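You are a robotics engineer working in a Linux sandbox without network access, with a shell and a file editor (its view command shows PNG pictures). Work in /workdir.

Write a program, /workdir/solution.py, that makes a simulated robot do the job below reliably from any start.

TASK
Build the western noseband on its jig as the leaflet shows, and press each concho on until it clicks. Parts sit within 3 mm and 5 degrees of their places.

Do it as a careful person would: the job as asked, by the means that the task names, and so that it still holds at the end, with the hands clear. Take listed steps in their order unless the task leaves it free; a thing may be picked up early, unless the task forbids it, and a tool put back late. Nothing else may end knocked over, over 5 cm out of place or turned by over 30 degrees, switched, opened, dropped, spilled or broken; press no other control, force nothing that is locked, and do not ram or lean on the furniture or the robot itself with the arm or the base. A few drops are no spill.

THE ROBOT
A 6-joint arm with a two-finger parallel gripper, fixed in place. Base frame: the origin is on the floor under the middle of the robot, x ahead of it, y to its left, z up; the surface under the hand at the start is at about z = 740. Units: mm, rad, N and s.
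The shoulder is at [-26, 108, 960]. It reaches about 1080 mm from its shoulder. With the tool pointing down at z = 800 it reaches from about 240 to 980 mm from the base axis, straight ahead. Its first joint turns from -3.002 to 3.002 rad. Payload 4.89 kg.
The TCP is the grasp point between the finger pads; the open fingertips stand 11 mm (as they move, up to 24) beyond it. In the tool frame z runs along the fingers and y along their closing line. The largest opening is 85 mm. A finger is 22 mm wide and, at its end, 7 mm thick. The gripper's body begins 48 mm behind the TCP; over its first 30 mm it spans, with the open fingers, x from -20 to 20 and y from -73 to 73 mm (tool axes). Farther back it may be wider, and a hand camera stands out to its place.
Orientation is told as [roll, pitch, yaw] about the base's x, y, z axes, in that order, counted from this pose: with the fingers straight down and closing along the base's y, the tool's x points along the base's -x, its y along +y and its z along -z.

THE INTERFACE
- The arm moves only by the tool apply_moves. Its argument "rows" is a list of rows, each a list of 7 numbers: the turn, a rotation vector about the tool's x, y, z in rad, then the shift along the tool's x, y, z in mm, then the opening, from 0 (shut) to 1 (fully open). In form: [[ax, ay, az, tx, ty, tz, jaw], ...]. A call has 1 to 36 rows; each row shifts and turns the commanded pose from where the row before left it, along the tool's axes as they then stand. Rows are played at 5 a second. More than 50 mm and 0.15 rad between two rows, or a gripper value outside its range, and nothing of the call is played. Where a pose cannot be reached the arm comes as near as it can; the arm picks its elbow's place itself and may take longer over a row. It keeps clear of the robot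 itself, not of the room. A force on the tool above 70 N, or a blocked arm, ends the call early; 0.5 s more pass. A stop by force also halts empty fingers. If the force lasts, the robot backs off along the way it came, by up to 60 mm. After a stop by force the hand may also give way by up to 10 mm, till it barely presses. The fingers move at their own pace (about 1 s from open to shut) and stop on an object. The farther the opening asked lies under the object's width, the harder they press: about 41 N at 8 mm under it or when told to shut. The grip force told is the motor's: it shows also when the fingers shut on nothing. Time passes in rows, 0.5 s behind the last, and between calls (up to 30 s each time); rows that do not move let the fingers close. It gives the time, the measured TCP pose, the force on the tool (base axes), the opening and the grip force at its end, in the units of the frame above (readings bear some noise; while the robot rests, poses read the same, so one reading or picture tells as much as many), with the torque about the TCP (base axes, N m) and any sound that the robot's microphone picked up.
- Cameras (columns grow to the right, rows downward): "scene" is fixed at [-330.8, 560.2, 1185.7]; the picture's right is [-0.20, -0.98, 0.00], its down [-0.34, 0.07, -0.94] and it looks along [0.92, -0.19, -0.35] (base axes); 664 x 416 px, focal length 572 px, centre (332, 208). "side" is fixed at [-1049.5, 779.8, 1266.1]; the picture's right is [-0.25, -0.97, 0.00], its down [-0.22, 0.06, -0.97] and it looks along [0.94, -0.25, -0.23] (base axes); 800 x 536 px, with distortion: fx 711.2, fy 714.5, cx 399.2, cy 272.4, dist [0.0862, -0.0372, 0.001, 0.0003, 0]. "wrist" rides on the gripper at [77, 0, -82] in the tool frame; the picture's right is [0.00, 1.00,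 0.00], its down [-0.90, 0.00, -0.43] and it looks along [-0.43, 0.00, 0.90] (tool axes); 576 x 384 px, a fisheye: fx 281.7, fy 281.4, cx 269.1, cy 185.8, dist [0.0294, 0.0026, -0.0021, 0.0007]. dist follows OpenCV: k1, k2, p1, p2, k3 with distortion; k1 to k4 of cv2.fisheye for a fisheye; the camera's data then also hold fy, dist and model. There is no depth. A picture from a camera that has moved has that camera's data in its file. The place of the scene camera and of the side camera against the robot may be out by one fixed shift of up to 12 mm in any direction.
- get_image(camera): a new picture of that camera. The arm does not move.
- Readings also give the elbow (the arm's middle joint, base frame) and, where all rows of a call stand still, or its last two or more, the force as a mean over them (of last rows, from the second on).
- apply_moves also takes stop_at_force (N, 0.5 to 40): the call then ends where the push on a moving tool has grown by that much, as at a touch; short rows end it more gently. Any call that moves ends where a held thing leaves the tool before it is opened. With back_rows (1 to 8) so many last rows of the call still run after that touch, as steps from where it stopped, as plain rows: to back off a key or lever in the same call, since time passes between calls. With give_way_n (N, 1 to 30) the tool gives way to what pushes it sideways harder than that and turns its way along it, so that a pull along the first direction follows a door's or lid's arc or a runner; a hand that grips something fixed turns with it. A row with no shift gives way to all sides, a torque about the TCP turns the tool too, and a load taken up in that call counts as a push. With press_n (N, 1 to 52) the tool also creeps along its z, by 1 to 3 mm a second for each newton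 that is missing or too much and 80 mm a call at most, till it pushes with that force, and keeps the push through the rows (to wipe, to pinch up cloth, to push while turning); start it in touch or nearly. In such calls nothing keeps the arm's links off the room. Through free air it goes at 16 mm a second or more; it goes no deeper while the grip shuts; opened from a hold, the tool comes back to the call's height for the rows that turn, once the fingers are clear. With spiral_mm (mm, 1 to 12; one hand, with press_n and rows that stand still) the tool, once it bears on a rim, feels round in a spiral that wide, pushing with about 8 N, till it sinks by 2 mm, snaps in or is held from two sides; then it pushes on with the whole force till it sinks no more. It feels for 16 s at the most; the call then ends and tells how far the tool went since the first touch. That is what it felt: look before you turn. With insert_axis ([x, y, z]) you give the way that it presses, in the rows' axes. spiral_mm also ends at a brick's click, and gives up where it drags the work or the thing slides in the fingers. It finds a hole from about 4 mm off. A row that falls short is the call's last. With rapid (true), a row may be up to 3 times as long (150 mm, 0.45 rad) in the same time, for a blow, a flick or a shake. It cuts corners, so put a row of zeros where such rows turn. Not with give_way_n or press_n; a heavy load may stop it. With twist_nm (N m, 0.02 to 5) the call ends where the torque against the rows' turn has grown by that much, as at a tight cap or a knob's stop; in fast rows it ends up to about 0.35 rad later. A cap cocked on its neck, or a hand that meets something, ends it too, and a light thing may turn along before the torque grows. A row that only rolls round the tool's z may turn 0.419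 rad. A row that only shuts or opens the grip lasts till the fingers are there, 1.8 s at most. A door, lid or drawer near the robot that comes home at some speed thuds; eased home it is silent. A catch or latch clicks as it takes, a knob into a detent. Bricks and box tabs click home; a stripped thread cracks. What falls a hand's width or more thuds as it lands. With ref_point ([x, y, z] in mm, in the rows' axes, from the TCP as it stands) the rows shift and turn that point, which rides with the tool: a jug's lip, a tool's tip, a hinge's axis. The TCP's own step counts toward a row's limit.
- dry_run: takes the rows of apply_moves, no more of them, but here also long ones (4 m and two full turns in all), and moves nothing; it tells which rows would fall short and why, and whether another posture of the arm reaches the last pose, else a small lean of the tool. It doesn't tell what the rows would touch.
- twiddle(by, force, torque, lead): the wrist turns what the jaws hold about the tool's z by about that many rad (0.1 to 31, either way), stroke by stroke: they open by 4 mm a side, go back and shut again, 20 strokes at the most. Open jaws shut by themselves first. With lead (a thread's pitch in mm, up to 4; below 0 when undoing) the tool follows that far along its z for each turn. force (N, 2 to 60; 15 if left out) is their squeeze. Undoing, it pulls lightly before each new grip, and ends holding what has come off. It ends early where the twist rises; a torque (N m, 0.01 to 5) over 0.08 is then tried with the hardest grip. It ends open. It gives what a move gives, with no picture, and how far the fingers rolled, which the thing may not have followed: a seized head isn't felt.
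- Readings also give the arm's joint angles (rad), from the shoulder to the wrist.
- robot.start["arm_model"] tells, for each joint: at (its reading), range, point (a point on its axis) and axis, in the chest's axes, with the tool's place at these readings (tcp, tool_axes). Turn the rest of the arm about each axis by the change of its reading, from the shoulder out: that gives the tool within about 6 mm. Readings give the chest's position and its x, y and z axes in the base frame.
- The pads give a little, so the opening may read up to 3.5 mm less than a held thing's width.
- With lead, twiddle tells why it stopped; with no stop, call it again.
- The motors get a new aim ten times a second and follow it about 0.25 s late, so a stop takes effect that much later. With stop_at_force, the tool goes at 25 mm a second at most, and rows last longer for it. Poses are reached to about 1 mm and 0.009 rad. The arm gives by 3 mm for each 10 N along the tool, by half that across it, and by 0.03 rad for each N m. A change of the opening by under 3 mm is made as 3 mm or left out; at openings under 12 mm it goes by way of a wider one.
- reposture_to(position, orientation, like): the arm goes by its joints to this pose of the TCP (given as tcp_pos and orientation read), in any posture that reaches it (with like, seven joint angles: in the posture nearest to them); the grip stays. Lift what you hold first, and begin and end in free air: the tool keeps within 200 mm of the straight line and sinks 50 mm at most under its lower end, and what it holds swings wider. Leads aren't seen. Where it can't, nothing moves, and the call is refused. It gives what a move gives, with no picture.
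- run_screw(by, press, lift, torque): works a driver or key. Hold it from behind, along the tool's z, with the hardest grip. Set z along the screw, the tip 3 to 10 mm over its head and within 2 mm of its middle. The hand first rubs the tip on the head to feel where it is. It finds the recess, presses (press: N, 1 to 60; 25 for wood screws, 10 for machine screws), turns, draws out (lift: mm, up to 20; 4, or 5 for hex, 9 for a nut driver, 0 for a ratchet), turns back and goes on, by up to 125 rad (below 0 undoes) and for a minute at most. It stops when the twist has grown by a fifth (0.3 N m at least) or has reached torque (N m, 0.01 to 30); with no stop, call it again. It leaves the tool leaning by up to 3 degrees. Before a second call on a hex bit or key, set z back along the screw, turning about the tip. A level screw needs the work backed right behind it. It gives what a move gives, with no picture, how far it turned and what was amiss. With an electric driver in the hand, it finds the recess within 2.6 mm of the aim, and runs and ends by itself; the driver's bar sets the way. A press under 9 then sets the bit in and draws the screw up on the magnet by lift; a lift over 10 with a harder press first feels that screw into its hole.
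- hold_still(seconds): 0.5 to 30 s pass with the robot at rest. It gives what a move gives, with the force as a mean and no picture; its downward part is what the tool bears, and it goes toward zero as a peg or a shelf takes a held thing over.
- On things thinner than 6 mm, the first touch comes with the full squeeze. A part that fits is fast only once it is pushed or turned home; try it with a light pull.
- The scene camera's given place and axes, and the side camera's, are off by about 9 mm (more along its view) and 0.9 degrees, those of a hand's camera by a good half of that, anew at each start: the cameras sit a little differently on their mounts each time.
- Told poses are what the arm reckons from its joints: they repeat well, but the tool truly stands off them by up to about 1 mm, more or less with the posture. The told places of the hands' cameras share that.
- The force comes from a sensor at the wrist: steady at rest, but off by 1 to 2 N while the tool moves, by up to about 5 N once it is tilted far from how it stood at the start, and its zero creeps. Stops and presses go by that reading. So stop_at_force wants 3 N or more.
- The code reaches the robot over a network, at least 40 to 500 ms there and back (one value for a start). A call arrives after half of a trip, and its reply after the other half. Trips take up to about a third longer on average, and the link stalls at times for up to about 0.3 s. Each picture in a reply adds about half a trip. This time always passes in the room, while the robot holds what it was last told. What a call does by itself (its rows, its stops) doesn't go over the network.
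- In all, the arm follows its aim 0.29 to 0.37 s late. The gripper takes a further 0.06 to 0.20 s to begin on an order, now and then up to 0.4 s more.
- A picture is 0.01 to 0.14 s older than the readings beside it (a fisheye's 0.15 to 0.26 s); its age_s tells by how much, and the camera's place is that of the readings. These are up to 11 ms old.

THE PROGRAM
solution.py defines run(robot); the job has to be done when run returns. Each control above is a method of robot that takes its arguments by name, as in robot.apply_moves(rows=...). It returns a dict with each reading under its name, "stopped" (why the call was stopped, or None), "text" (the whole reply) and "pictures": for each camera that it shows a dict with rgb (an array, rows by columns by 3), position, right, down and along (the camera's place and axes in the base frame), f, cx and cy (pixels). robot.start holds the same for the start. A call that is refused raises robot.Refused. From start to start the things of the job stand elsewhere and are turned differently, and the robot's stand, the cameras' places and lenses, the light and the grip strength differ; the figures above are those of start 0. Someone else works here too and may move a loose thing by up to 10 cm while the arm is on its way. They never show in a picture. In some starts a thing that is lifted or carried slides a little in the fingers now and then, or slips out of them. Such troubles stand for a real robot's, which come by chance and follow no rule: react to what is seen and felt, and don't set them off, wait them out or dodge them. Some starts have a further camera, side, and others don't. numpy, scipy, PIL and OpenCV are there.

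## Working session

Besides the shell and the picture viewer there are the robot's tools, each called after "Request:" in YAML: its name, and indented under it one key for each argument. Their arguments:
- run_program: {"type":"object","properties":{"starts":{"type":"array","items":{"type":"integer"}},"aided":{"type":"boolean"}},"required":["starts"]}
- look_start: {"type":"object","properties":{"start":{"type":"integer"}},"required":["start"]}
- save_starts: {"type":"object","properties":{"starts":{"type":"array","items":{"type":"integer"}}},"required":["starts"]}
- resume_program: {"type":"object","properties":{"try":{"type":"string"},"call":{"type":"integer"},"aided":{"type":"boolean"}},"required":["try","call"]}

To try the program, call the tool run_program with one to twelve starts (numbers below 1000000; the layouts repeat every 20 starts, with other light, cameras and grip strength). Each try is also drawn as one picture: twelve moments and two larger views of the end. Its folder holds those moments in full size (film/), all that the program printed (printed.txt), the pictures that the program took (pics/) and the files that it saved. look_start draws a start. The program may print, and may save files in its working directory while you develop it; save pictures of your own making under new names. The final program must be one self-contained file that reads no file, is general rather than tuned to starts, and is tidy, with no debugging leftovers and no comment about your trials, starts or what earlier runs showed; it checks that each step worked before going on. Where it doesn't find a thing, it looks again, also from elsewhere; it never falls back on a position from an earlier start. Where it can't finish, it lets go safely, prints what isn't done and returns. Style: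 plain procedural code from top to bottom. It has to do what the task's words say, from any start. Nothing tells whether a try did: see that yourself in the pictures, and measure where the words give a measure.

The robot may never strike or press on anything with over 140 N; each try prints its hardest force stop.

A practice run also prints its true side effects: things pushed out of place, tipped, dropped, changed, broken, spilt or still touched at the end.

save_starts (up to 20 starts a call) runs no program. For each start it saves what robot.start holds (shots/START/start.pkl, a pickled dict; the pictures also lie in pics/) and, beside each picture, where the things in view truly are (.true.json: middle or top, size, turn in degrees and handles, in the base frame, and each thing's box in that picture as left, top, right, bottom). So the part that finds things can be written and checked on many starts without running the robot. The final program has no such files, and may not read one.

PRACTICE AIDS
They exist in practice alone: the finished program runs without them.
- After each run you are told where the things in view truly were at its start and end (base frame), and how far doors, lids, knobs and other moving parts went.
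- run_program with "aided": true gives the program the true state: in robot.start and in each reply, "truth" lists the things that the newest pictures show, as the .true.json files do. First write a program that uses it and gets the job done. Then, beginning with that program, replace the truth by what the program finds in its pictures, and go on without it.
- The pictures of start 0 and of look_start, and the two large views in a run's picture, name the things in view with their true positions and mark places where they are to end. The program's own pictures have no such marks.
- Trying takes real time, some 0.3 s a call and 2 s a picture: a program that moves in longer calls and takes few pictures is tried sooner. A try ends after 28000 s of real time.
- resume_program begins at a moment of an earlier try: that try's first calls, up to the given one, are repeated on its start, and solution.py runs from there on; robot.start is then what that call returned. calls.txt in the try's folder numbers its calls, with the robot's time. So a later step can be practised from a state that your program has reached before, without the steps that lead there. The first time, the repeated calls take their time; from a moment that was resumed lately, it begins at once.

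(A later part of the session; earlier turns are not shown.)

```bash
cd /workdir && cat src/a_head.py src/b_shapes.py src/c_arm.py
```

```text
"""Builds the western noseband on its jig, guided by the hand camera and by touch.

Lengths are in mm and angles in rad. A pose is a pair (position, rotation matrix) in the base frame.
A part's own frame has its origin under its hole, x along the noseband and z up.
"""
from collections import namedtuple
from types import SimpleNamespace

import cv2
import numpy as np
from scipy.interpolate import CubicSpline
from scipy.ndimage import map_coordinates
from scipy.optimize import least_squares
from scipy.spatial.transform import Rotation

UP = np.array([0.0, 0.0, 1.0])
BENCH_Z = 740.0
BOARD, STAND, JIG_HEIGHT = 9.0, 17.5, 20.0
POCKETS = (-112, -60, 0, 60, 112)
POST_LYING, FALLEN = np.radians(109), np.radians(25)
FULL_OPEN = 85.0

# The leaflet's steps: the part, its place along the jig and the height of its underside over the jig's top.
Step = namedtuple("Step", "name along height")
STEPS = [Step(name, along, height) for name, places, height in (
    ("post", POCKETS, -3), ("black strap", [0], 0), ("tan strap", [0], 3),
    ("diamond", [0], 6), ("black rosette", [-60, 60], 6),
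    ("dee clip", [-112, 112], 6), ("natural rosette", [0], 9), ("red rosette", [-60, 60], 9),
    ("star concho", [0], 12), ("silver concho", [-60, 60], 12), ("brass concho", [-112, 112], 12),
) for along in places]


class Mishap(Exception):
    """Something went wrong that another attempt may put right."""


class Trouble(Exception):
    """The job cannot go on."""


# ---------------------------------------------------------------- geometry

def turn_z(angle):
    return Rotation.from_euler("z", angle).as_matrix()


def wrap(angle, period=2 * np.pi):
    return (angle + period / 2) % period - period / 2


def yaw_of(rot):
    return np.arctan2(rot[1, 0], rot[0, 0])


def flat(angle):
    return np.array([np.cos(angle), np.sin(angle), 0.0])


def compose(pose, inner):
    return pose[0] + pose[1] @ inner[0], pose[1] @ inner[1]


def relative(pose, frame):
    return (pose[0] - frame[0]) @ frame[1], frame[1].T @ pose[1]


def lean_of(rot):
    return np.arccos(np.clip(rot[2, 2], -1, 1))


def lean_way(rot):
    return np.arctan2(rot[1, 2], rot[0, 2])


def swing(direction):
    """The least rotation that takes the vertical to a direction."""
    axis = np.cross(UP, direction)
    return Rotation.from_rotvec(axis / (np.linalg.norm(axis) + 1e-12) * np.arccos(np.clip(direction[2], -1, 1))).as_matrix()


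def tilted(lean, toward):
    return Rotation.from_rotvec(lean * flat(toward + np.pi / 2)).as_matrix()


def twist_of(rot):
    return yaw_of(swing(rot[:, 2]).T @ rot)


def nearest_yaw(yaw, period, wanted):
    return wanted + wrap(yaw - wanted, period) if period else wanted


def apart(one, other):
    return np.linalg.norm(one[:2] - other[:2])


def level_grid(centre, reach, pitch):
    steps = np.arange(-reach, reach, pitch)
    return np.stack(np.broadcast_arrays(centre[0] + steps, centre[1] + steps[:, None], centre[2]), -1)


# ---------------------------------------------------------------- shapes of the parts

def circle(radius, x=0.0, lobes=0, depth=0.0):
    angle = np.linspace(0, 2 * np.pi, 360, endpoint=False)
    radii = radius - depth * (1 - np.abs(np.cos(lobes * (angle - np.pi / 2) / 2)))
    return np.stack([x + radii * np.cos(angle), radii * np.sin(angle)], 1)


def box(x0, x1, half_width):
    return np.array([[x0, -half_width], [x1, -half_width], [x1, half_width], [x0, half_width]], float)


def star(rays, tip, valley):
    angle = np.pi / 2 + np.arange(2 * rays) * np.pi / rays
    return np.tile([tip, valley], rays)[:, None] * np.stack([np.cos(angle), np.sin(angle)], 1)


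def strap(inset):
    half_width = CubicSpline([0, 30, 60, 90, 110, 119], [37.1, 35.2, 29.7, 22.1, 16.8, 15.1], bc_type="clamped")
    x = np.linspace(0, 119, 35)
    corner = np.linspace(np.pi / 2, 0, 8)
    quarter = np.vstack([np.stack([x, half_width(x) - inset * np.hypot(1, half_width(x, 1))], 1),
                         [124.5, 7.1] + (8 - inset) * np.stack([np.cos(corner), np.sin(corner)], 1)])
    half = np.vstack([quarter[::-1], quarter[1:] * [-1, 1]])
    return np.vstack([half, -half])


def rim(outline, z, face=1, wall=1, step=1.5):
    """Points along a closed outline: place, tangent and the normals of the two faces that meet there."""
    closed = np.vstack([outline, outline[:1]])
    length = np.r_[0, np.cumsum(np.linalg.norm(np.diff(closed, axis=0), axis=1))]
    marks = np.linspace(0, length[-1], max(16, int(length[-1] / step)), endpoint=False) + step / 2
    at = lambda s: np.stack([np.interp(s % length[-1], length, closed[:, k]) for k in (0, 1)] + [z + 0 * s], 1)
    tangent = at(marks + 0.3) - at(marks - 0.3)
    tangent /= np.linalg.norm(tangent, axis=1, keepdims=True)
    return np.stack([at(marks), tangent, 0 * tangent + face * UP, wall * np.cross(tangent, UP)], 1)


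def slab(outline, height, step=1.5):
    return [rim(outline, height, step=step), rim(outline, 0, face=-1, step=step)]


def leather(outline, step):
    """Only the silhouette of a piece of leather shows, as its top and its cut edge have one colour."""
    top, bottom = slab(outline, 3, step)
    top[:, 2] = top[:, 3] = 0.35 * UP - top[:, 3]
    return [top, bottom]


def marks(z, *outlines, step=1.0):
    return [rim(outline, z, wall=0, step=step) for outline in outlines]


def part(colour, outline, height, edges, width, period, across=np.pi / 2, grip_x=0.0):
    """period: turn after which it looks the same; across, width, grip_x: the line along which it is gripped."""
    return SimpleNamespace(colour=colour, outline=outline, size=np.linalg.norm(outline, axis=1).max(), height=height,
                           edges=np.vstack(edges), width=width, period=period, across=across, grip_x=grip_x)


def strap_part(colour, inset, stitches=()):
    holes = [circle(3, x) for x in POCKETS]
    edges = leather(strap(inset), 2) + marks(3, *holes) + marks(3, *map(strap, stitches), step=4)
    return part(colour, strap(inset), 3, edges, 74.2 - 2 * inset, np.pi)


def rosette(colour, radius):
    outline = circle(radius, lobes=18, depth=radius / 10.5)
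    edges = leather(outline, 0.8) + marks(3, circle(3), step=0.6)
    return part(colour, outline, 3, edges, 2 * radius, np.pi / 9, across=None)


def concho(colour, radius, face, pattern, period):
    edges = [rim(circle(radius), 5.5), rim(circle(radius), 0, face=-1), rim(circle(2.6), 0, face=-1, wall=0, step=0.3)]
    edges += marks(8, circle(face), pattern, step=0.8)
    return part(colour, circle(radius), 8, edges, 2 * radius, period, across=None)


RHOMBUS = np.array([[34.9, 0], [0, 28.7], [-34.9, 0], [0, -28.7]])
DEE_BLOCK = box(-13.5, 22.5, 11.5)
DEE_RING = np.vstack([[[21, -14.3]], circle(14.3, 28)[np.r_[270:360:10, 0:91:10]], [[21, 14.3]]])
DEE_GAP = np.vstack([[[23, -11.3]], circle(11.3, 28)[np.r_[270:360:10, 0:91:10]], [[23, 11.3]]])
DEE_BOW = np.vstack([DEE_RING, DEE_GAP[::-1]])
JIG_TOP = box(-143.3, 143.3, 50.3)
PARTS = {
    "jig": part("white", np.vstack([JIG_TOP, JIG_TOP[:1], strap(-2), strap(-2)[:1]]), 0, marks(0, JIG_TOP, step=4), 104, np.pi),
    "post": part("brass", circle(8), 3, [rim(circle(8), 3.2, step=0.8), rim(circle(8), 0.6, face=-1, step=0.8)],
                 5, 0, across=None),
    "black strap": strap_part("black", 0),
    "tan strap": strap_part("tan", 1.5, stitches=(4.4, 5.8)),
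    "diamond": part("teal", RHOMBUS, 3, leather(RHOMBUS, 1) + marks(3, circle(3), step=0.6), 44.3, np.pi,
                    across=np.arctan2(34.9, 28.7)),
    "black rosette": rosette("black", 21),
    "red rosette": rosette("red", 17),
    "natural rosette": rosette("natural", 20),
    "dee clip": part("grey", np.vstack([DEE_BLOCK[:2], DEE_BOW, DEE_BLOCK[2:]]), 6,
                     slab(DEE_BLOCK, 6, 1) + marks(6, circle(3), step=0.6) + marks(3, DEE_BOW),
                     23, 2 * np.pi, grip_x=2.0),
    "star concho": concho("grey", 15.7, 13.1, star(5, 12.9, 5.4), 2 * np.pi / 5),
    "silver concho": concho("grey", 12.2, 9.7, star(12, 9.5, 6.7), np.pi / 6),
    "brass concho": concho("brass", 9.3, 6.9, circle(4.7), 0),
}
EMPTY_JIG = np.vstack([PARTS["jig"].edges] + marks(0, *[circle(8.25, x) for x in POCKETS], step=2))


def lathe(*profile):
    return np.vstack([np.c_[circle(radius)[::20], np.full(18, z)] for radius, z in profile])


FLANGE, SHANK = lathe((8, 0), (8, 3)), lathe((2.5, 3), (2.5, 17), (1.2, 20))


def solids_of(name):
    """The convex pieces of a post or a concho, and the height of its middle."""
    radius = PARTS[name].size
    return ((FLANGE, SHANK), 6) if name == "post" else ([lathe((radius, 0), (radius, 5.5), (radius - 2.5, 8))], 4)


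def post_edges(viewpoint):
    """The flange's rims and the shank's silhouette, as seen from a point in the post's frame."""
    sight = (viewpoint - 10 * UP) / np.linalg.norm(viewpoint - 10 * UP)
    side = np.cross(UP, sight) / (np.hypot(*sight[:2]) + 1e-9)
    top = np.cross(sight, side)
    shank = [[way * 2.4 * side + z * UP, UP, sight, sight] for z in np.arange(3.5, 18, 0.6) for way in (1, -1)]
    tip = [[19 * UP + 1.6 * (np.cos(a) * side + np.sin(a) * top), np.cos(a) * top - np.sin(a) * side, sight, sight]
           for a in np.linspace(0.2, np.pi - 0.2, 10)]
    return np.vstack([PARTS["post"].edges, shank, tip])


def edges_of(name):
    return post_edges if name == "post" else PARTS[name].edges


# ---------------------------------------------------------------- the arm

HAND_DOWN = np.diag([-1.0, 1.0, -1.0])
arm = SimpleNamespace()


def pointing(yaw, pitch=0.0):
    """The tool's axes when it faces along yaw, its camera behind it. Pitch swings the fingers toward the camera."""
    return Rotation.from_euler("yz", [pitch, yaw]).as_matrix() @ HAND_DOWN


def heading(position):
    return np.arctan2(position[1] - arm.pivot[1], position[0] - arm.pivot[0])


def attitude(position, rot):
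    """The tool's lean, as two angles in its own level axes, and its yaw within the range of the wrist."""
    yaw = nearest_yaw(twist_of(rot @ HAND_DOWN), 2 * np.pi, heading(position) - 0.2)
    return np.r_[Rotation.from_matrix(turn_z(-yaw) @ rot @ HAND_DOWN).as_rotvec()[:2], yaw]


def measured():
    rot = Rotation.from_euler("xyz", arm.reading["orientation"]).as_matrix() @ HAND_DOWN
    return np.array(arm.reading["tcp_pos"], float) + arm.bias, rot


def rows_to(position, rot, step):
    start, end = attitude(arm.position, arm.rot), attitude(position, rot)
    count = int(np.ceil(max(np.linalg.norm(position - arm.position) / step, np.linalg.norm(end - start) / 0.13, 1)))
    rows, before = [], arm.rot
    for *lean, yaw in np.linspace(start, end, count + 1)[1:]:
        after = turn_z(yaw) @ Rotation.from_rotvec([*lean, 0]).as_matrix() @ HAND_DOWN
        turn, shift = Rotation.from_matrix(before.T @ after).as_rotvec(), (position - arm.position) / count @ before
        rows.append(np.r_[turn, shift, arm.opening / FULL_OPEN].tolist())
        before = after
    return rows


def move(position=None, rot=None, opening=None, step=40.0, rest=0, touch=None):
    """Moves in a straight line; what is left out stays as it is. Tells whether a touch of that force ended the move."""
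    start = arm.position
    position, rot = start if position is None else position, arm.rot if rot is None else rot
    arm.opening = arm.opening if opening is None else min(opening, FULL_OPEN)
    rows = rows_to(position, rot, step) + rest * [[0.0] * 6 + [arm.opening / FULL_OPEN]]
    for first in range(0, len(rows), 36):
        arm.reading = arm.robot.apply_moves(rows=rows[first:first + 36], **({"stop_at_force": touch} if touch else {}))
        arm.clicked |= any(sound in arm.reading["text"] for sound in ("snap", "click"))
        if arm.reading["stopped"]:
            break
    stopped = arm.reading["stopped"] or ""
    arm.position, arm.rot = position, rot
    if touch and "force" in stopped:
        way = (position - start) / np.linalg.norm(position - start)
        arm.position = start + way * (way @ (measured()[0] - start))
    elif stopped:
        arm.position, arm.rot = measured()
    if arm.load and ("left the tool" in stopped or arm.reading["gripper_width"] < 2):
        arm.load, arm.lost = [], arm.position
        raise Mishap("the part slipped out of the fingers")
    if "left the tool" in stopped:
        return move(position, rot, opening, step, rest, touch)
    if stopped and not touch:
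        raise Mishap("the arm was stopped: " + stopped)
    return bool(stopped)


def feel_down(position, step, force, slack):
    """Sinks toward a place until something is felt. A touch more than slack above it is tried again, a little harder.

    Returns how far above the place the tool stays, or None if it felt nothing.
    """
    for push in (force, force + 2):
        if not move(position, step=step, rest=1, touch=push):
            return None
        short = measured()[0][2] - position[2]
        note("felt", short, arm.reading["force"])
        if short < slack:
            break
    return short


def settle(position, tolerance=0.4, tries=3):
    """Nudges the tool until it reads the wanted place."""
    for _ in range(tries):
        miss = position - measured()[0]
        if np.linalg.norm(miss * [1, 1, 0.5]) < tolerance:
            return
        arm.position = position - 0.8 * miss
        move(position, rest=1)


def reachable(position, rot):
    return "fall short" not in arm.robot.dry_run(rows=rows_to(position, rot, 100.0))["text"]


def look():
    """A picture from the hand camera. Its pose also shows whether the arm fell short of where it was sent."""
    data = arm.robot.get_image(camera="wrist")["pictures"]["wrist"]
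    pic = read_picture(data, arm.reading["gripper_width"], arm.load)
    position, rot = tool_pose(pic)
    arm.bias = arm.bias + 0.3 * (position - measured()[0])
    if np.linalg.norm(position - arm.position) > 2.5 or Rotation.from_matrix(rot.T @ arm.rot).magnitude() > 0.01:
        note("resync", position - arm.position, Rotation.from_matrix(rot.T @ arm.rot).magnitude())
        arm.position, arm.rot = position, rot
    return pic


def wake(robot):
    arm.robot, arm.reading, arm.bias = robot, robot.start, np.zeros(3)
    arm.pivot = np.array(robot.start["arm_model"]["point"][0][:2])
    arm.position, arm.rot = measured()
    arm.opening, arm.load, arm.lost, arm.clicked = FULL_OPEN, [], None, False
    eye.error, eye.cast = np.zeros(6), None
```

```bash
cd /workdir && cat src/f_handle.py src/g_job.py
```

```text
# ---------------------------------------------------------------- picking and placing

def grip_yaw(step, pose):
    """The tool's yaw for picking a part that suits both the place where it lies and the place where it goes."""
    shape, here, yaw, seat = PARTS[step.name], heading(pose[0]), twist_of(pose[1]), seat_of(step)
    if shape.across is None:
        return nearest_yaw(yaw + shape.period / 2, shape.period, here + (0, -1.5, 0.8, -0.8)[job.blocked % 4])
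    turn = wrap(yaw_of(seat[1]) - yaw, shape.period)
    options = [yaw + (-1) ** job.blocked * shape.across + side for side in (np.pi / 2, -np.pi / 2)]
    return min(options, key=lambda option: wrap(option - here) ** 2 + 2 * wrap(option + turn - heading(seat[0])) ** 2)


def within_reach(tips, rot):
    """The tool's axes, pitched no more than the arm needs to get its fingertips to a place."""
    if apart(tips, arm.pivot) < 870:
        return rot
    outward = flat(heading(tips))
    for pitch in np.sign(rot[:, 0] @ outward) * np.radians([0, 4, 8, 12, 16, 20, 25, 30, 35]):
        pitched = rot @ Rotation.from_euler("y", pitch).as_matrix()
        if reachable(tips + 4 * outward + 50 * UP, pitched):
            return pitched
    raise Trouble("a part lies out of reach")


def outline_in_hand(name, grip):
    """Points round a held part in the tool's frame, to keep it out of the search for other things."""
    shape = PARTS[name]
    outline = cv2.convexHull(shape.outline.astype(np.float32))[:, 0]
    outline = outline[::max(1, len(outline) // 24)]
    outline = outline + 2 * np.sign(outline)
    return np.vstack([grip[0] + np.c_[outline, np.full(len(outline), z)] @ grip[1].T for z in (-1, shape.height + 1)])


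def grasp(name, pose, tips, rot, margin, to_ground=False):
    """Shuts the fingers with their tips at a place and lifts. Returns the part's pose in the tool's frame."""
    width = PARTS[name].width
    place = tips - finger_reach(width) * rot[:, 2]
    above = place - 22 * rot[:, 2]
    travel(np.r_[above[:2], max(above[2], job.bench + 70)], rot, width + 2 * margin, rest=0)
    if feel_down(above, 20, 4, 0) is not None:
        raise Mishap("something is in the way of the fingers")
    settle(above, 0.8, 1)
    beyond = 4 * to_ground
    short = feel_down(place - beyond * UP, 5, 4, beyond + 3.5)
    if short is None:
        settle(place, 0.6, 2)
    elif short > beyond + 3.5:
        raise Mishap("something is in the way of the fingers")
    elif to_ground:
        move(arm.position + 1.5 * UP, rest=1)
    move(opening=0)
    note("gripped", name, brief(), place, short)
    if not -3.5 < arm.reading["gripper_width"] - width < 2.5:
        release(margin)
        raise Mishap("the fingers missed the part")
    grip = relative(pose, measured())
    grip[0][1] -= (grip[0] + grip[1] @ [PARTS[name].grip_x, 0, 10 * (name == "post")])[1]
    arm.load, arm.origin = [outline_in_hand(name, grip)], (arm.position, arm.rot)
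    move(arm.position + 14 * UP, step=7)
    return grip


def ground_under(position):
    """The height of the jig's top, a board or the bench, whichever a part at that place can be above."""
    along, across, _ = relative((position, np.eye(3)), job.jig)[0]
    levels = (0, BOARD, JIG_HEIGHT) if abs(along) < 146 and abs(across) < 53 else (0, BOARD)
    return job.bench + max((level for level in levels if job.bench + level < position[2] + 2.5), default=0)


def pick(step, pose):
    """Takes a part that lies about level, with the tool square to it."""
    shape = PARTS[step.name]
    rot = tilted(min(lean_of(pose[1]), FALLEN), lean_way(pose[1])) @ pointing(grip_yaw(step, pose))
    rot = within_reach(pose[0], rot)
    if step.name == "post":
        tips = pose[0] + 8 * pose[1][:, 2] - 5 * rot[:, 0]
        tips[2] = max(tips[2], job.bench + BOARD + 1.5)
        return grasp(step.name, pose, tips, rot, 9)
    tips = pose[0] + pose[1] @ [shape.grip_x, 0, 1.5 if "concho" in step.name else -2.3]
    tips[2] = max(tips[2], ground_under(pose[0]) - 1 + abs(rot[2, :2]) @ [6, shape.width / 2 + 3])
    return grasp(step.name, pose, tips, rot, 7)


def pick_fallen_post(pose):
    """Takes a post by its shank, clear of the flange, with its tip toward the camera."""
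    position, axis, ahead = pose[0], pose[1][:, 2], flat(lean_way(pose[1]))
    flange = FLANGE @ pose[1].T
    lowest = min(flange[:, 2].min(), 20 * axis[2] - 0.7)
    level = max(min(7 * axis[2], 16 * axis[2]) - 2.5, lowest)
    edge = (flange[flange[:, 2] > level - 2] @ ahead).max(initial=-20) + 1.5
    tips = position + level * UP + max(edge + 11, 12 * axis @ ahead) * ahead
    return grasp("post", pose, tips, pointing(lean_way(pose[1]) + np.pi), 5, to_ground=level == lowest)


def pick_fallen_concho(name, pose):
    """Takes a concho across its rim, with its face toward the camera as far as the bench allows."""
    middle = pose[0] + 2.75 * pose[1][:, 2]
    ground = (pose[0] + solids_of(name)[0][0] @ pose[1].T)[:, 2].min()
    if lean_of(pose[1]) < np.radians(160):
        tips = np.r_[middle[:2], max(middle[2] - 4, ground + 1)]
        return grasp(name, pose, tips, pointing(lean_way(pose[1]) + np.pi), 6)
    rot = pointing(heading(middle) + (0, -1.5, 0.8, -0.8)[job.blocked % 4], -FALLEN)
    return grasp(name, pose, np.r_[middle[:2], ground + 11 * np.sin(FALLEN)], rot, 6, to_ground=True)


def release(margin):
    arm.load = []
    move(opening=arm.reading["gripper_width"] + 2 * margin, rest=1)


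def carry(position, rot):
    move(np.r_[arm.position[:2], max(position[2], arm.position[2])], step=15)
    move(position, rot, step=22, rest=2)


def put_back():
    """Sets the held part down where it was taken from."""
    position, rot = arm.origin
    carry(np.r_[position[:2], max(arm.position[2], job.bench + 75)], rot)
    feel_down(position - 10 * UP, 5, 4, 14)
    release(6)


def turn_up(step, pose):
    """Takes a part that has fallen over, turns it toward upright and sets it down in the clear. Returns about where it lies."""
    if job.spot is None:
        job.spot = clear_spot()
    if step.name == "post":
        grip = pick_fallen_post(pose)
    else:
        grip = pick_fallen_concho(step.name, pose) if "concho" in step.name else pick(step, pose)
    face = grip[1][:, 2]
    pitch = np.clip(nearest_yaw(np.arctan2(face[0], -face[2]), 2 * np.pi, 1.0) - 0.3, 0, np.radians(68))
    yaw = heading(job.spot) + LOW_YAW
    carry(job.spot + (50 + finger_reach(0)) * UP, pointing(yaw))
    rot = pointing(yaw, pitch)
    place = job.spot - rot @ grip[0] * [1, 1, 0] - (arm.load[0] @ rot[2]).min() * UP
    move(place + 25 * UP, rot, step=10, rest=1)
    look()
    feel_down(place - 15 * UP, 3, 4, 18)
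    note("stand", measured()[0] - place, arm.reading["force"])
    release(6 if step.name == "post" else 3)
    look()
    move(arm.position - 20 * rot[:, 2] + 25 * UP, step=10)
    move(np.r_[arm.position[:2], job.bench + 85], pointing(yaw + 0.8))
    return job.spot, np.eye(3)


def tool_for(step, grip):
    """The tool's pose that puts a held part on its seat, at the handiest yaw that the part's symmetry allows."""
    position, rot = seat_of(step)
    wanted = nearest_yaw(yaw_of(rot), np.pi, heading(position))
    if step.name == "post" or "strap" in step.name:
        wanted = heading(position) if step.name == "post" else attitude(arm.position, arm.rot)[2]
    rot = rot @ grip[1].T
    yaw = twist_of(rot @ HAND_DOWN)
    rot = turn_z(nearest_yaw(yaw, PARTS[step.name].period, wanted) - yaw) @ rot
    return position - rot @ grip[0], rot


def check_grip(name, pic, grip):
    """Measures how a part sits in the fingers now; a slide or a pivot is believed only where it fits clearly better."""
    tool, turn = tool_pose(pic), 0.04 if PARTS[name].period else 0
    spreads = [1, 0.3, 0.6, 0.005, 0.015, turn], [3.5, 0.4, 3, 0.005, 0.015, turn], [3.5, 0.4, 3, 0.02, 0.15, 2 * turn]
    fits = [fit_pose([pic], edges_of(name), compose(tool, grip), spread, tool[1], past_load=False) for spread in spreads]
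    best = np.argmax([support[0] - doubt for (_, support), doubt in zip(fits, (0, 0.12, 0.2))])
    new = relative(fits[best][0], tool)
    note("in hand", best, new[0] - grip[0], np.degrees(Rotation.from_matrix(new[1] @ grip[1].T).as_rotvec()), np.array([f[1][0] for f in fits]))
    return new


def hover_over(step, grip):
    """Carries a part to just above its seat and makes sure of the jig and of the grip. Returns the grip."""
    for _ in range(3):
        goal, rot = tool_for(step, grip)
        over = goal + (27 - step.height) * UP
        if "strap" in step.name and apart(over, arm.position) > 20:
            carry(over - 60 * flat(heading(over)), arm.rot)
            move(rot=rot)
        carry(over, rot)
        pic = look()
        if jig_is_still(pic):
            return check_grip(step.name, pic, grip)
        find_jig_again()
    raise Trouble("the jig does not stay in its place")


def lower_onto(step, goal, rot, offsets):
    """Lowers a held part into its pocket or over its post, at each offset in turn. Tells whether it got there."""
    entry = 5.5 if step.name == "post" else 19.5 - step.height
    enough = 2.0 if step.name == "post" else max(3.6, 14 - step.height)
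    for along, across in offsets:
        aim = goal + rot @ [along, across, 0]
        move(aim + entry * UP, rot, step=10, rest=1)
        settle(aim + entry * UP)
        short = feel_down(aim - 5 * UP, 4, 7, 5 + min(enough, 4.5))
        note("down", (measured()[0] - goal) @ rot)
        if short is None or short < 5 + enough:
            return True
    return False


def place(step, grip):
    """Brings a held part to its seat and lets go of it there; a concho is first pressed till it clicks."""
    for offsets in ([(0, 0)], [(0, 0), (1.5, 0), (-1.5, 0)], [(0, 1.3), (0, -1.3), (3, 0), (-3, 0)]):
        goal, rot = tool_for(step, hover_over(step, grip))
        arm.clicked = False
        if lower_onto(step, goal, rot, offsets):
            break
    else:
        raise Mishap("the part does not go onto its seat")
    for force in (15, 21):
        if "concho" in step.name and not arm.clicked:
            move(goal - 10 * UP, step=3, touch=force)
            note("press", force, measured()[0] - goal, arm.clicked)
    release(7)


def press_home(seat):
    """Presses a concho that sits on its post with the shut fingers."""
    over = seat[0] + (PARTS["star concho"].height + finger_reach(0) + 10) * UP
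    travel(over + 10 * UP, pointing(heading(over)), opening=0)
    move(over, rest=1)
    for force in (20, 35):
        if not arm.clicked:
            move(over - 26 * UP, step=4, touch=force)
            note("press home", force, measured()[0] - over, arm.clicked)


def is_seated(step, pose):
    shift, turn = relative(pose, seat_of(step))
    twist = wrap(twist_of(turn), PARTS[step.name].period) if PARTS[step.name].period else 0
    if np.hypot(*shift[:2]) < 9: note("seated?", shift, np.degrees(twist), np.degrees(lean_of(turn)))
    return np.hypot(*shift[:2]) < 2 and abs(shift[2]) < 2.3 and max(abs(twist), lean_of(turn)) < np.radians(4)


# ---------------------------------------------------------------- the job

def look_again(step, expected):
    yaw = attitude(arm.position, arm.rot)[2]
    return examine(step.name, expected, (yaw, beside(yaw, expected[0])))


def fit_part(step):
    """Carries out one step of the leaflet."""
    job.step, job.blocked, job.spot, arm.clicked = step, 0, None, False
    pose, near, concho = None, None, "concho" in step.name
    for _ in range(12):
        try:
            pose = pose or find(step, near)
            near, seat = pose[0], seat_of(step)
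            if concho and not arm.clicked and apart(near, seat[0]) < 2.5 and lean_of(pose[1]) < FALLEN:
                press_home(seat)
                pose = look_again(step, seat)
            elif is_seated(step, pose) or (concho and arm.clicked and apart(near, seat[0]) < 2.5):
                return
            elif lean_of(pose[1]) > FALLEN:
                expected = turn_up(step, pose)
                near, pose = expected[0], look_again(step, expected)
            else:
                place(step, pick(step, pose))
                near, pose = seat[0], look_again(step, seat)
        except Mishap as mishap:
            print(f"{step.name}: {mishap}")
            note("MISHAP", mishap)
            job.blocked += 1
            if arm.load:
                put_back()
            pose, near, arm.lost = None, near if arm.lost is None else arm.lost, None
            move(arm.position + 10 * UP, step=10)
    raise Trouble(f"the {step.name} could not be fitted")


def check_posts():
    """Takes posts that no longer stand in their pockets off the list of what is done."""
    position, rot = job.jig
    across = nearest_yaw(yaw_of(rot) + np.pi / 2, np.pi, heading(position))
    pics = [look_at(position + shift * rot[:, 0] + 10 * flat(across), across, 110, FULL_OPEN) for shift in (-50, 50)]
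    if not jig_is_still(pics[0]):
        find_jig_again()
        return check_posts()
    for step in list(job.done):
        pic = pics[step.along > 0]
        pose, support = fit_pose([pic], post_edges, seat_of(step), [0.7, 0.7, 0, 0, 0, 0])
        note("post check", step.along, support, colour_share(pic, "post", pose))
        if support[0] < 0.35 or colour_share(pic, "post", pose) < 0.4:
            job.step = step
            pose = look_again(step, seat_of(step))
            if not (pose and is_seated(step, pose)):
                job.done.remove(step)


def build():
    for _ in range(3):
        for step in STEPS:
            if step.name == "black strap":
                check_posts()
                if len(job.done) < len(POCKETS):
                    break
            if step not in job.done:
                note("----", step); mark()
                fit_part(step)
                job.done.append(step)
        else:
            return
    raise Trouble("the posts do not stay in their pockets")


def run(robot):
    wake(robot)
    job.bench, job.done, job.emptied = BENCH_Z, [], []
    try:
        survey()
        build()
        print("The noseband is complete.")
    except (Trouble, Mishap, robot.Refused) as trouble:
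        print(f"Stopped: {trouble}. Not done:", ", ".join(step.name for step in STEPS if step not in job.done))
        if arm.load:
            put_back()
    travel(np.r_[arm.position[:2], job.bench + 200])
```

```bash
cd /workdir && cat src/d_vision.py
```

```text
# ---------------------------------------------------------------- the hand camera

# Log ratios of red and of blue to green, after white balance.
SWATCHES = [("bench", -0.22, -0.09), ("bench", -0.32, -0.10), ("wood", 0.13, -0.25), ("wood", 0.19, -0.38),
            ("natural", 0.24, -0.28), ("natural", 0.32, -0.38), ("tan", 0.65, -0.56), ("tan", 0.50, -0.40),
            ("red", 1.10, -0.10), ("red", 0.55, -0.03), ("teal", -0.90, 0.03), ("grey", -0.01, 0.03),
            ("grey", 0.08, 0.0), ("brass", 0.19, -0.66), ("brass", 0.30, -1.10), ("brass", 0.02, -0.45)]

MOUNT = np.array([77.0, 0.0, -82.0]), Rotation.from_euler("zy", [90, -25.5], degrees=True).as_matrix()
eye = SimpleNamespace()


def finger_reach(opening):
    """How far the fingertips stand beyond the TCP."""
    return np.sqrt(57.15 ** 2 - (opening / 2 - 6) ** 2) - 33.15


def read_picture(data, opening, load=()):
    axes = Rotation.from_matrix(np.stack([data["right"], data["down"], data["along"]], 1)).as_matrix()
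    rgb = data["rgb"].astype(np.float32)
    soft = cv2.GaussianBlur(rgb, (0, 0), 0.8)
    red, green, blue = cv2.split(soft)
    contrast = cv2.merge([soft.mean(2), 1.5 * (red - green), blue - green])
    pic = SimpleNamespace(told=(np.array(data["position"], float), axes), opening=opening, load=load, rgb=soft, colours=None,
                          contrast=contrast / (0.5 + cv2.GaussianBlur(soft.mean(2), (0, 0), 6)[..., None] / 200),
                          focal=np.array([data["f"], data.get("fy", data["f"])]),
                          centre=np.array([data["cx"], data["cy"]]), dist=np.array(data["dist"], float))
    return pic


def camera_pose(pic, error=None):
    error = eye.error if error is None else error
    position, axes = pic.told
    return position + axes @ error[:3], axes @ Rotation.from_rotvec(error[3:]).as_matrix()


def tool_pose(pic):
    rot = pic.told[1] @ MOUNT[1].T
    return pic.told[0] - rot @ MOUNT[0], rot


def project(pic, points, error=None):
    position, axes = camera_pose(pic, error)
    local = (points - position) @ axes
    radius = np.hypot(local[..., 0], local[..., 1]) + 1e-9
    angle = np.arctan2(radius, local[..., 2])
    bent = angle * np.polyval([*pic.dist[::-1], 1], np.minimum(angle, 1.4) ** 2)
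    return pic.centre + pic.focal * local[..., :2] * (bent / radius)[..., None]


def clear_view(pic, past_load=True):
    """Mask of the pixels that the hand, and what it holds, leave free."""
    mask = np.zeros(pic.rgb.shape[:2], np.uint8)
    cv2.circle(mask, tuple(pic.centre.astype(int).tolist()), int(1.05 * pic.focal[0]), 1, -1)
    position, rot = tool_pose(pic)
    tip, pad = finger_reach(pic.opening), pic.opening / 2
    finger = [(12.5, pad - 0.7, pad + 9, tip + 0.7), (12.5, pad - 0.7, pad + 18, tip - 38)]
    knuckle = [(20, pad + 1, pad + 40, tip - 33), (20, 2, 75, -56), (38, 0, 75, -66)]
    hand = [position + np.array([[sx * x, sy * y, z] for x, *ys, z in solid for y in ys for sx in (1, -1)]) @ rot.T
            for solid in (finger, knuckle) for sy in (1, -1)]
    for points in hand + [position + load @ rot.T for load in pic.load if past_load]:
        points = np.vstack([points, (points[:, None] + points[None]).reshape(-1, 3) / 2])
        cv2.fillConvexPoly(mask, cv2.convexHull(project(pic, points).round().astype(np.int32)), 0)
    mask[:2] = mask[-2:] = mask[:, :2] = mask[:, -2:] = 0
    return mask


def chroma(rgb):
    logs = np.log(rgb + 3)
    return logs[..., [0, 2]] - logs[..., 1:2], logs.mean(-1)


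def balance_white(pics):
    """The bench's green tells the colour cast of the light."""
    ratios = np.vstack([chroma(pic.rgb)[0][(clear_view(pic) > 0) & (pic.rgb[..., 1] > 50)] for pic in pics])
    green = ratios[(ratios[:, 0] < -0.09) & (ratios[:, 1] < -0.04)]
    if len(green) < 2000:
        raise Trouble("the bench is not in view")
    eye.cast = np.median(green, 0) - SWATCHES[0][1:]


def colour_map(pic, colour):
    """Which pixels of a picture show a colour."""
    if pic.colours is None:
        ratios, level = chroma(pic.rgb)
        nearest = np.argmin([((ratios - eye.cast - swatch[1:]) ** 2).sum(-1) for swatch in SWATCHES], 0)
        masks = {name: np.isin(nearest, [k for k, swatch in enumerate(SWATCHES) if swatch[0] == name])
                 for name in {swatch[0] for swatch in SWATCHES}}
        free = clear_view(pic) > 0
        level -= np.median(np.r_[level[masks["bench"] & free] + 0.75, level[masks["wood"] & free] + 0.4, 5.0])
        pic.colours = dict(masks, white=masks["grey"] & (level > -0.55), black=masks["grey"] & (level < -0.95),
                           ground=masks["bench"] | masks["wood"])
    return pic.colours[colour].astype(np.float32)


def sample(image, pixels):
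    return cv2.remap(image, pixels.astype(np.float32), None, cv2.INTER_LINEAR)


def plan_view(pics, colours, grid):
    """Maps of colours on a level grid, each spot from the picture that sees it most steeply, and of what was seen."""
    best, maps = np.full(grid.shape[:2], 0.45), np.zeros((len(colours) + 1, *grid.shape[:2]), np.float32)
    for pic in pics:
        pixels, sight = project(pic, grid), camera_pose(pic)[0] - grid
        steepness = sight[..., 2] / np.linalg.norm(sight, axis=-1) * sample(clear_view(pic), pixels)
        layers = [sample(colour_map(pic, colour), pixels) for colour in colours] + [np.ones_like(maps[0])]
        maps, best = np.where(steepness > best, layers, maps), np.maximum(best, steepness)
    return maps


def spot(name, pics, centre, reach, on_ground=True):
    """Rough poses of a kind of part with its top at the height of centre, as (score, pose), the best first.

    on_ground: only what has bench or board all round it counts.
    """
    shape = PARTS[name]
    pitch = max(1.0, shape.size / 35, min(reach / 200, shape.size / 6))
    grid = level_grid(centre, reach + shape.size, pitch)
    own, ground, seen = plan_view(pics, (shape.colour, "ground"), grid)
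    half = int(shape.size / pitch) + 7
    yaws = [0.0] if shape.across is None else np.arange(0, shape.period, max(7 / shape.size, 0.06))
    scores = []
    for yaw in yaws:
        body = np.zeros((2 * half + 1,) * 2, np.uint8)
        corners = (16 * (half + shape.outline @ turn_z(yaw)[:2, :2].T / pitch)).astype(np.int32)
        hull = cv2.fillConvexPoly(body.copy(), cv2.convexHull(corners), 1, shift=4)
        cv2.fillPoly(body, [corners], 1, shift=4)
        gap = cv2.distanceTransform(1 - hull, cv2.DIST_L2, 5)
        score = 1.0
        for image, kernel in ((own, body), (ground if on_ground else seen - own, (gap > 1.5) & (gap < 4.5))):
            kernel = (kernel / kernel.sum()).astype(np.float32)
            share, known = (cv2.filter2D(layer, -1, kernel, borderType=cv2.BORDER_CONSTANT) for layer in (image, seen))
            score = score * share / np.maximum(known, 0.8)
        scores.append(score)
    best, which = np.max(scores, 0), np.argmax(scores, 0)
    best[np.abs(grid - centre).max(-1) > reach] = 0
    found = []
    while best.max() > 0.25 and len(found) < 10:
        index = np.unravel_index(best.argmax(), best.shape)
        found.append((best[index], (grid[index] - shape.height * UP, turn_z(yaws[which[index]]))))
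        best[np.linalg.norm(grid - grid[index], axis=-1) < shape.size + 8] = 0
    return found


def triangulate(pics, points):
    """Where the lines of sight meet that run from each picture's camera through its point."""
    normal, pull = np.zeros((3, 3)), np.zeros(3)
    for pic, point in zip(pics, points):
        sight = point - camera_pose(pic)[0]
        across = np.eye(3) - np.outer(sight, sight) / (sight @ sight)
        normal, pull = normal + across, pull + across @ point
    return np.linalg.solve(normal, pull)


def spot_tumbled(name, pics, centre):
    """Rough poses of a post or a concho near centre, whether it stands, leans or lies, the best first."""
    solids, middle = solids_of(name)
    grid = np.vstack([level_grid(centre + z * UP, 17, 1.0) for z in range(-16, 26)])
    leans = ((0, 1), (0.4, 6), (0.75, 12)) + (((1.3, 14), (1.9, 18)) if name == "post" else ((np.pi / 2, 18),))
    rots = [tilted(lean, toward) for lean, count in leans for toward in np.arange(count) * 2 * np.pi / count]
    scores = np.zeros((len(rots), *grid.shape[:2]))
    for pic in pics:
        focus = project(pic, centre)
        crop = lambda image: cv2.getRectSubPix(image, (281, 281), tuple(focus.tolist()))
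        shine = np.maximum(colour_map(pic, PARTS[name].colour), 0.5 * colour_map(pic, "white"))
        shine, pixels = crop(shine * clear_view(pic)), project(pic, grid) - focus + 140
        for score, rot in zip(scores, rots):
            body = np.zeros((91, 91), np.uint8)
            for solid in solids:
                corners = project(pic, centre + (solid - middle * UP) @ rot.T) - focus + 45
                cv2.fillConvexPoly(body, cv2.convexHull((16 * corners).astype(np.int32)), 1, shift=4)
            ring = cv2.dilate(body, np.ones((11, 11))) - body
            score += sample(cv2.filter2D(shine, -1, body / body.sum() - ring / ring.sum()), pixels)
    scores = scores.reshape(len(rots), -1)
    sides = [np.eye(3)] if name == "post" else [np.eye(3), tilted(np.pi, 0)]
    return [(grid.reshape(-1, 3)[scores[k].argmax()] - middle * (rots[k] @ side)[:, 2], rots[k] @ side)
            for k in dict.fromkeys([*np.argsort(-scores.max(1))[:3], 0]) if scores[k].max() > 0.25 * len(pics)
            for side in sides]


def colour_share(pic, name, pose):
    """How much of a part's top face, where it would be seen, has the part's colour."""
    shape = PARTS[name]
    points = np.vstack([np.c_[shape.outline * scale, np.full(len(shape.outline), shape.height)] for scale in (0.5, 0.8)])
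    points = np.vstack([points, SHANK * [0.3, 0.3, 0.8]]) if name == "post" else points
    pixels = project(pic, pose[0] + points @ pose[1].T)[None]
    shown = sample(clear_view(pic, False), pixels)
    return (shown * sample(colour_map(pic, shape.colour), pixels)).sum() / max(shown.sum(), 1)


def edges_in(pic, edges, pose, error=None):
    """Where a model's edges fall in a picture: pixels, normals there, and which edges face the camera."""
    position, rot = pose
    viewpoint = (camera_pose(pic, error)[0] - position) @ rot
    if callable(edges):
        edges = edges(viewpoint)
    sight = viewpoint - edges[:, 0]
    sight /= np.linalg.norm(sight, axis=1, keepdims=True)
    facing = np.maximum((sight * edges[:, 2]).sum(1), (sight * edges[:, 3]).sum(1)) > 0.15
    pixels, ahead = project(pic, position + np.stack([edges[:, 0], edges[:, 0] + 0.1 * edges[:, 1]]) @ rot.T, error)
    along = (ahead - pixels) / (np.linalg.norm(ahead - pixels, axis=1, keepdims=True) + 1e-9)
    return pixels, along[:, ::-1] * [1, -1], facing


def edge_candidates(pic, pixels, normals, span):
    """The strongest colour edges across each model point: their offsets in pixels and strengths from 0 to 1."""
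    offsets = np.arange(-span, span + 0.1, 0.5)
    at = (pixels[:, None] + normals[:, None] * offsets[:, None]).astype(np.float32)
    profile = cv2.remap(pic.contrast, at, None, cv2.INTER_CUBIC, borderMode=cv2.BORDER_REPLICATE)
    slope = np.linalg.norm(profile[:, 2:] - profile[:, :-2], axis=-1)
    left, middle, right = slope[:, :-2], slope[:, 1:-1], slope[:, 2:]
    peaks = np.where((middle > left) & (middle >= right), middle, 0)
    places = offsets[2:-2] + 0.25 * (right - left) / np.maximum(2 * middle - left - right, 1e-6)
    order = np.argsort(-peaks, 1)[:, :5]
    peaks = np.take_along_axis(peaks, order, 1)
    return np.take_along_axis(places, order, 1), peaks ** 2 / (peaks ** 2 + 5.0 ** 2)


def match_edges(pics, masks, outline_at, spread):
    """Finds the parameters, within about their spread of zero, that lay a model's edges on those in the pictures.

    outline_at(pic, parameters) gives what edges_in gives. Returns the parameters and, for each
    picture, the share of the model's edges that were found.
    """
    free = np.diag(spread)[:, np.asarray(spread) > 0]
    state = np.zeros(free.shape[1])
    for wide in (True, False, False):
        slopes, places, strengths, owner = [], [], [], []
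        for k, (pic, mask) in enumerate(zip(pics, masks)):
            pixels, normals, shown = outline_at(pic, free @ state)
            shown &= map_coordinates(mask, pixels.T[::-1], order=0) > 0
            if not shown.any():
                continue
            moved = [outline_at(pic, free @ (state + step))[0] - pixels for step in 0.01 * np.eye(len(state))]
            slopes.append(np.einsum("kij,ij->ik", moved, normals)[shown] / 0.01)
            span = np.clip(2.2 * np.linalg.norm(slopes[-1], axis=1).max(), 5, 40) if wide else 4
            place, strength = edge_candidates(pic, pixels[shown], normals[shown], span)
            places.append(place), strengths.append(strength), owner.append(np.full(len(place), k))
        if not slopes:
            return free @ state, np.zeros(len(pics))
        slopes, places, strengths, owner = map(np.concatenate, (slopes, places, strengths, owner))

        def agree(trials, blur):
            misses = places - (trials @ slopes.T)[..., None]
            weights = strengths * np.exp(-0.5 * (misses / blur) ** 2)
            pick = weights.argmax(-1)[..., None]
            return np.take_along_axis(weights, pick, -1)[..., 0], np.take_along_axis(misses, pick, -1)[..., 0]

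        trials, blurs = np.zeros((1, len(state))), [1.0, 0.8, 0.7]
        if wide:
            coarse = max(1.5, 0.4 * np.linalg.norm(slopes, axis=1).mean())
            trials = np.vstack([trials, 0.8 * np.random.default_rng(0).normal(size=(300, len(state)))])
            trials = trials[np.r_[0, np.argsort(-agree(trials, coarse)[0].sum(1))[:15]]]
            blurs = np.geomspace(coarse, 0.8, 10)
        for blur in blurs:
            weights, misses = agree(trials, blur)
            normal = np.einsum("ti,ij,ik->tjk", weights, slopes, slopes, optimize=True) + 4 * np.eye(len(state))
            pull = (weights * misses) @ slopes - 4 * (state + trials)
            trials = trials + np.linalg.solve(normal, pull[..., None])[..., 0]
        weights = agree(trials, 0.8)[0]
        best = (weights.sum(1) - 2 * ((state + trials) ** 2).sum(1)).argmax()
        state = state + trials[best]
    return free @ state, np.array([weights[best][owner == k].sum() / max(30, (owner == k).sum()) for k in range(len(pics))])


def shifted(pose, change, axes=np.eye(3)):
    return pose[0] + axes @ change[:3], Rotation.from_rotvec(axes @ change[3:6]).as_matrix() @ pose[1]


def fit_pose(pics, edges, pose, spread, axes=np.eye(3), past_load=True):
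    """Refines a pose; spread tells how far it may be off along and about the given axes."""
    outline_at = lambda pic, change: edges_in(pic, edges, shifted(pose, change, axes))
    change, support = match_edges(pics, [clear_view(pic, past_load) for pic in pics], outline_at, spread)
    return shifted(pose, change, axes), support
```

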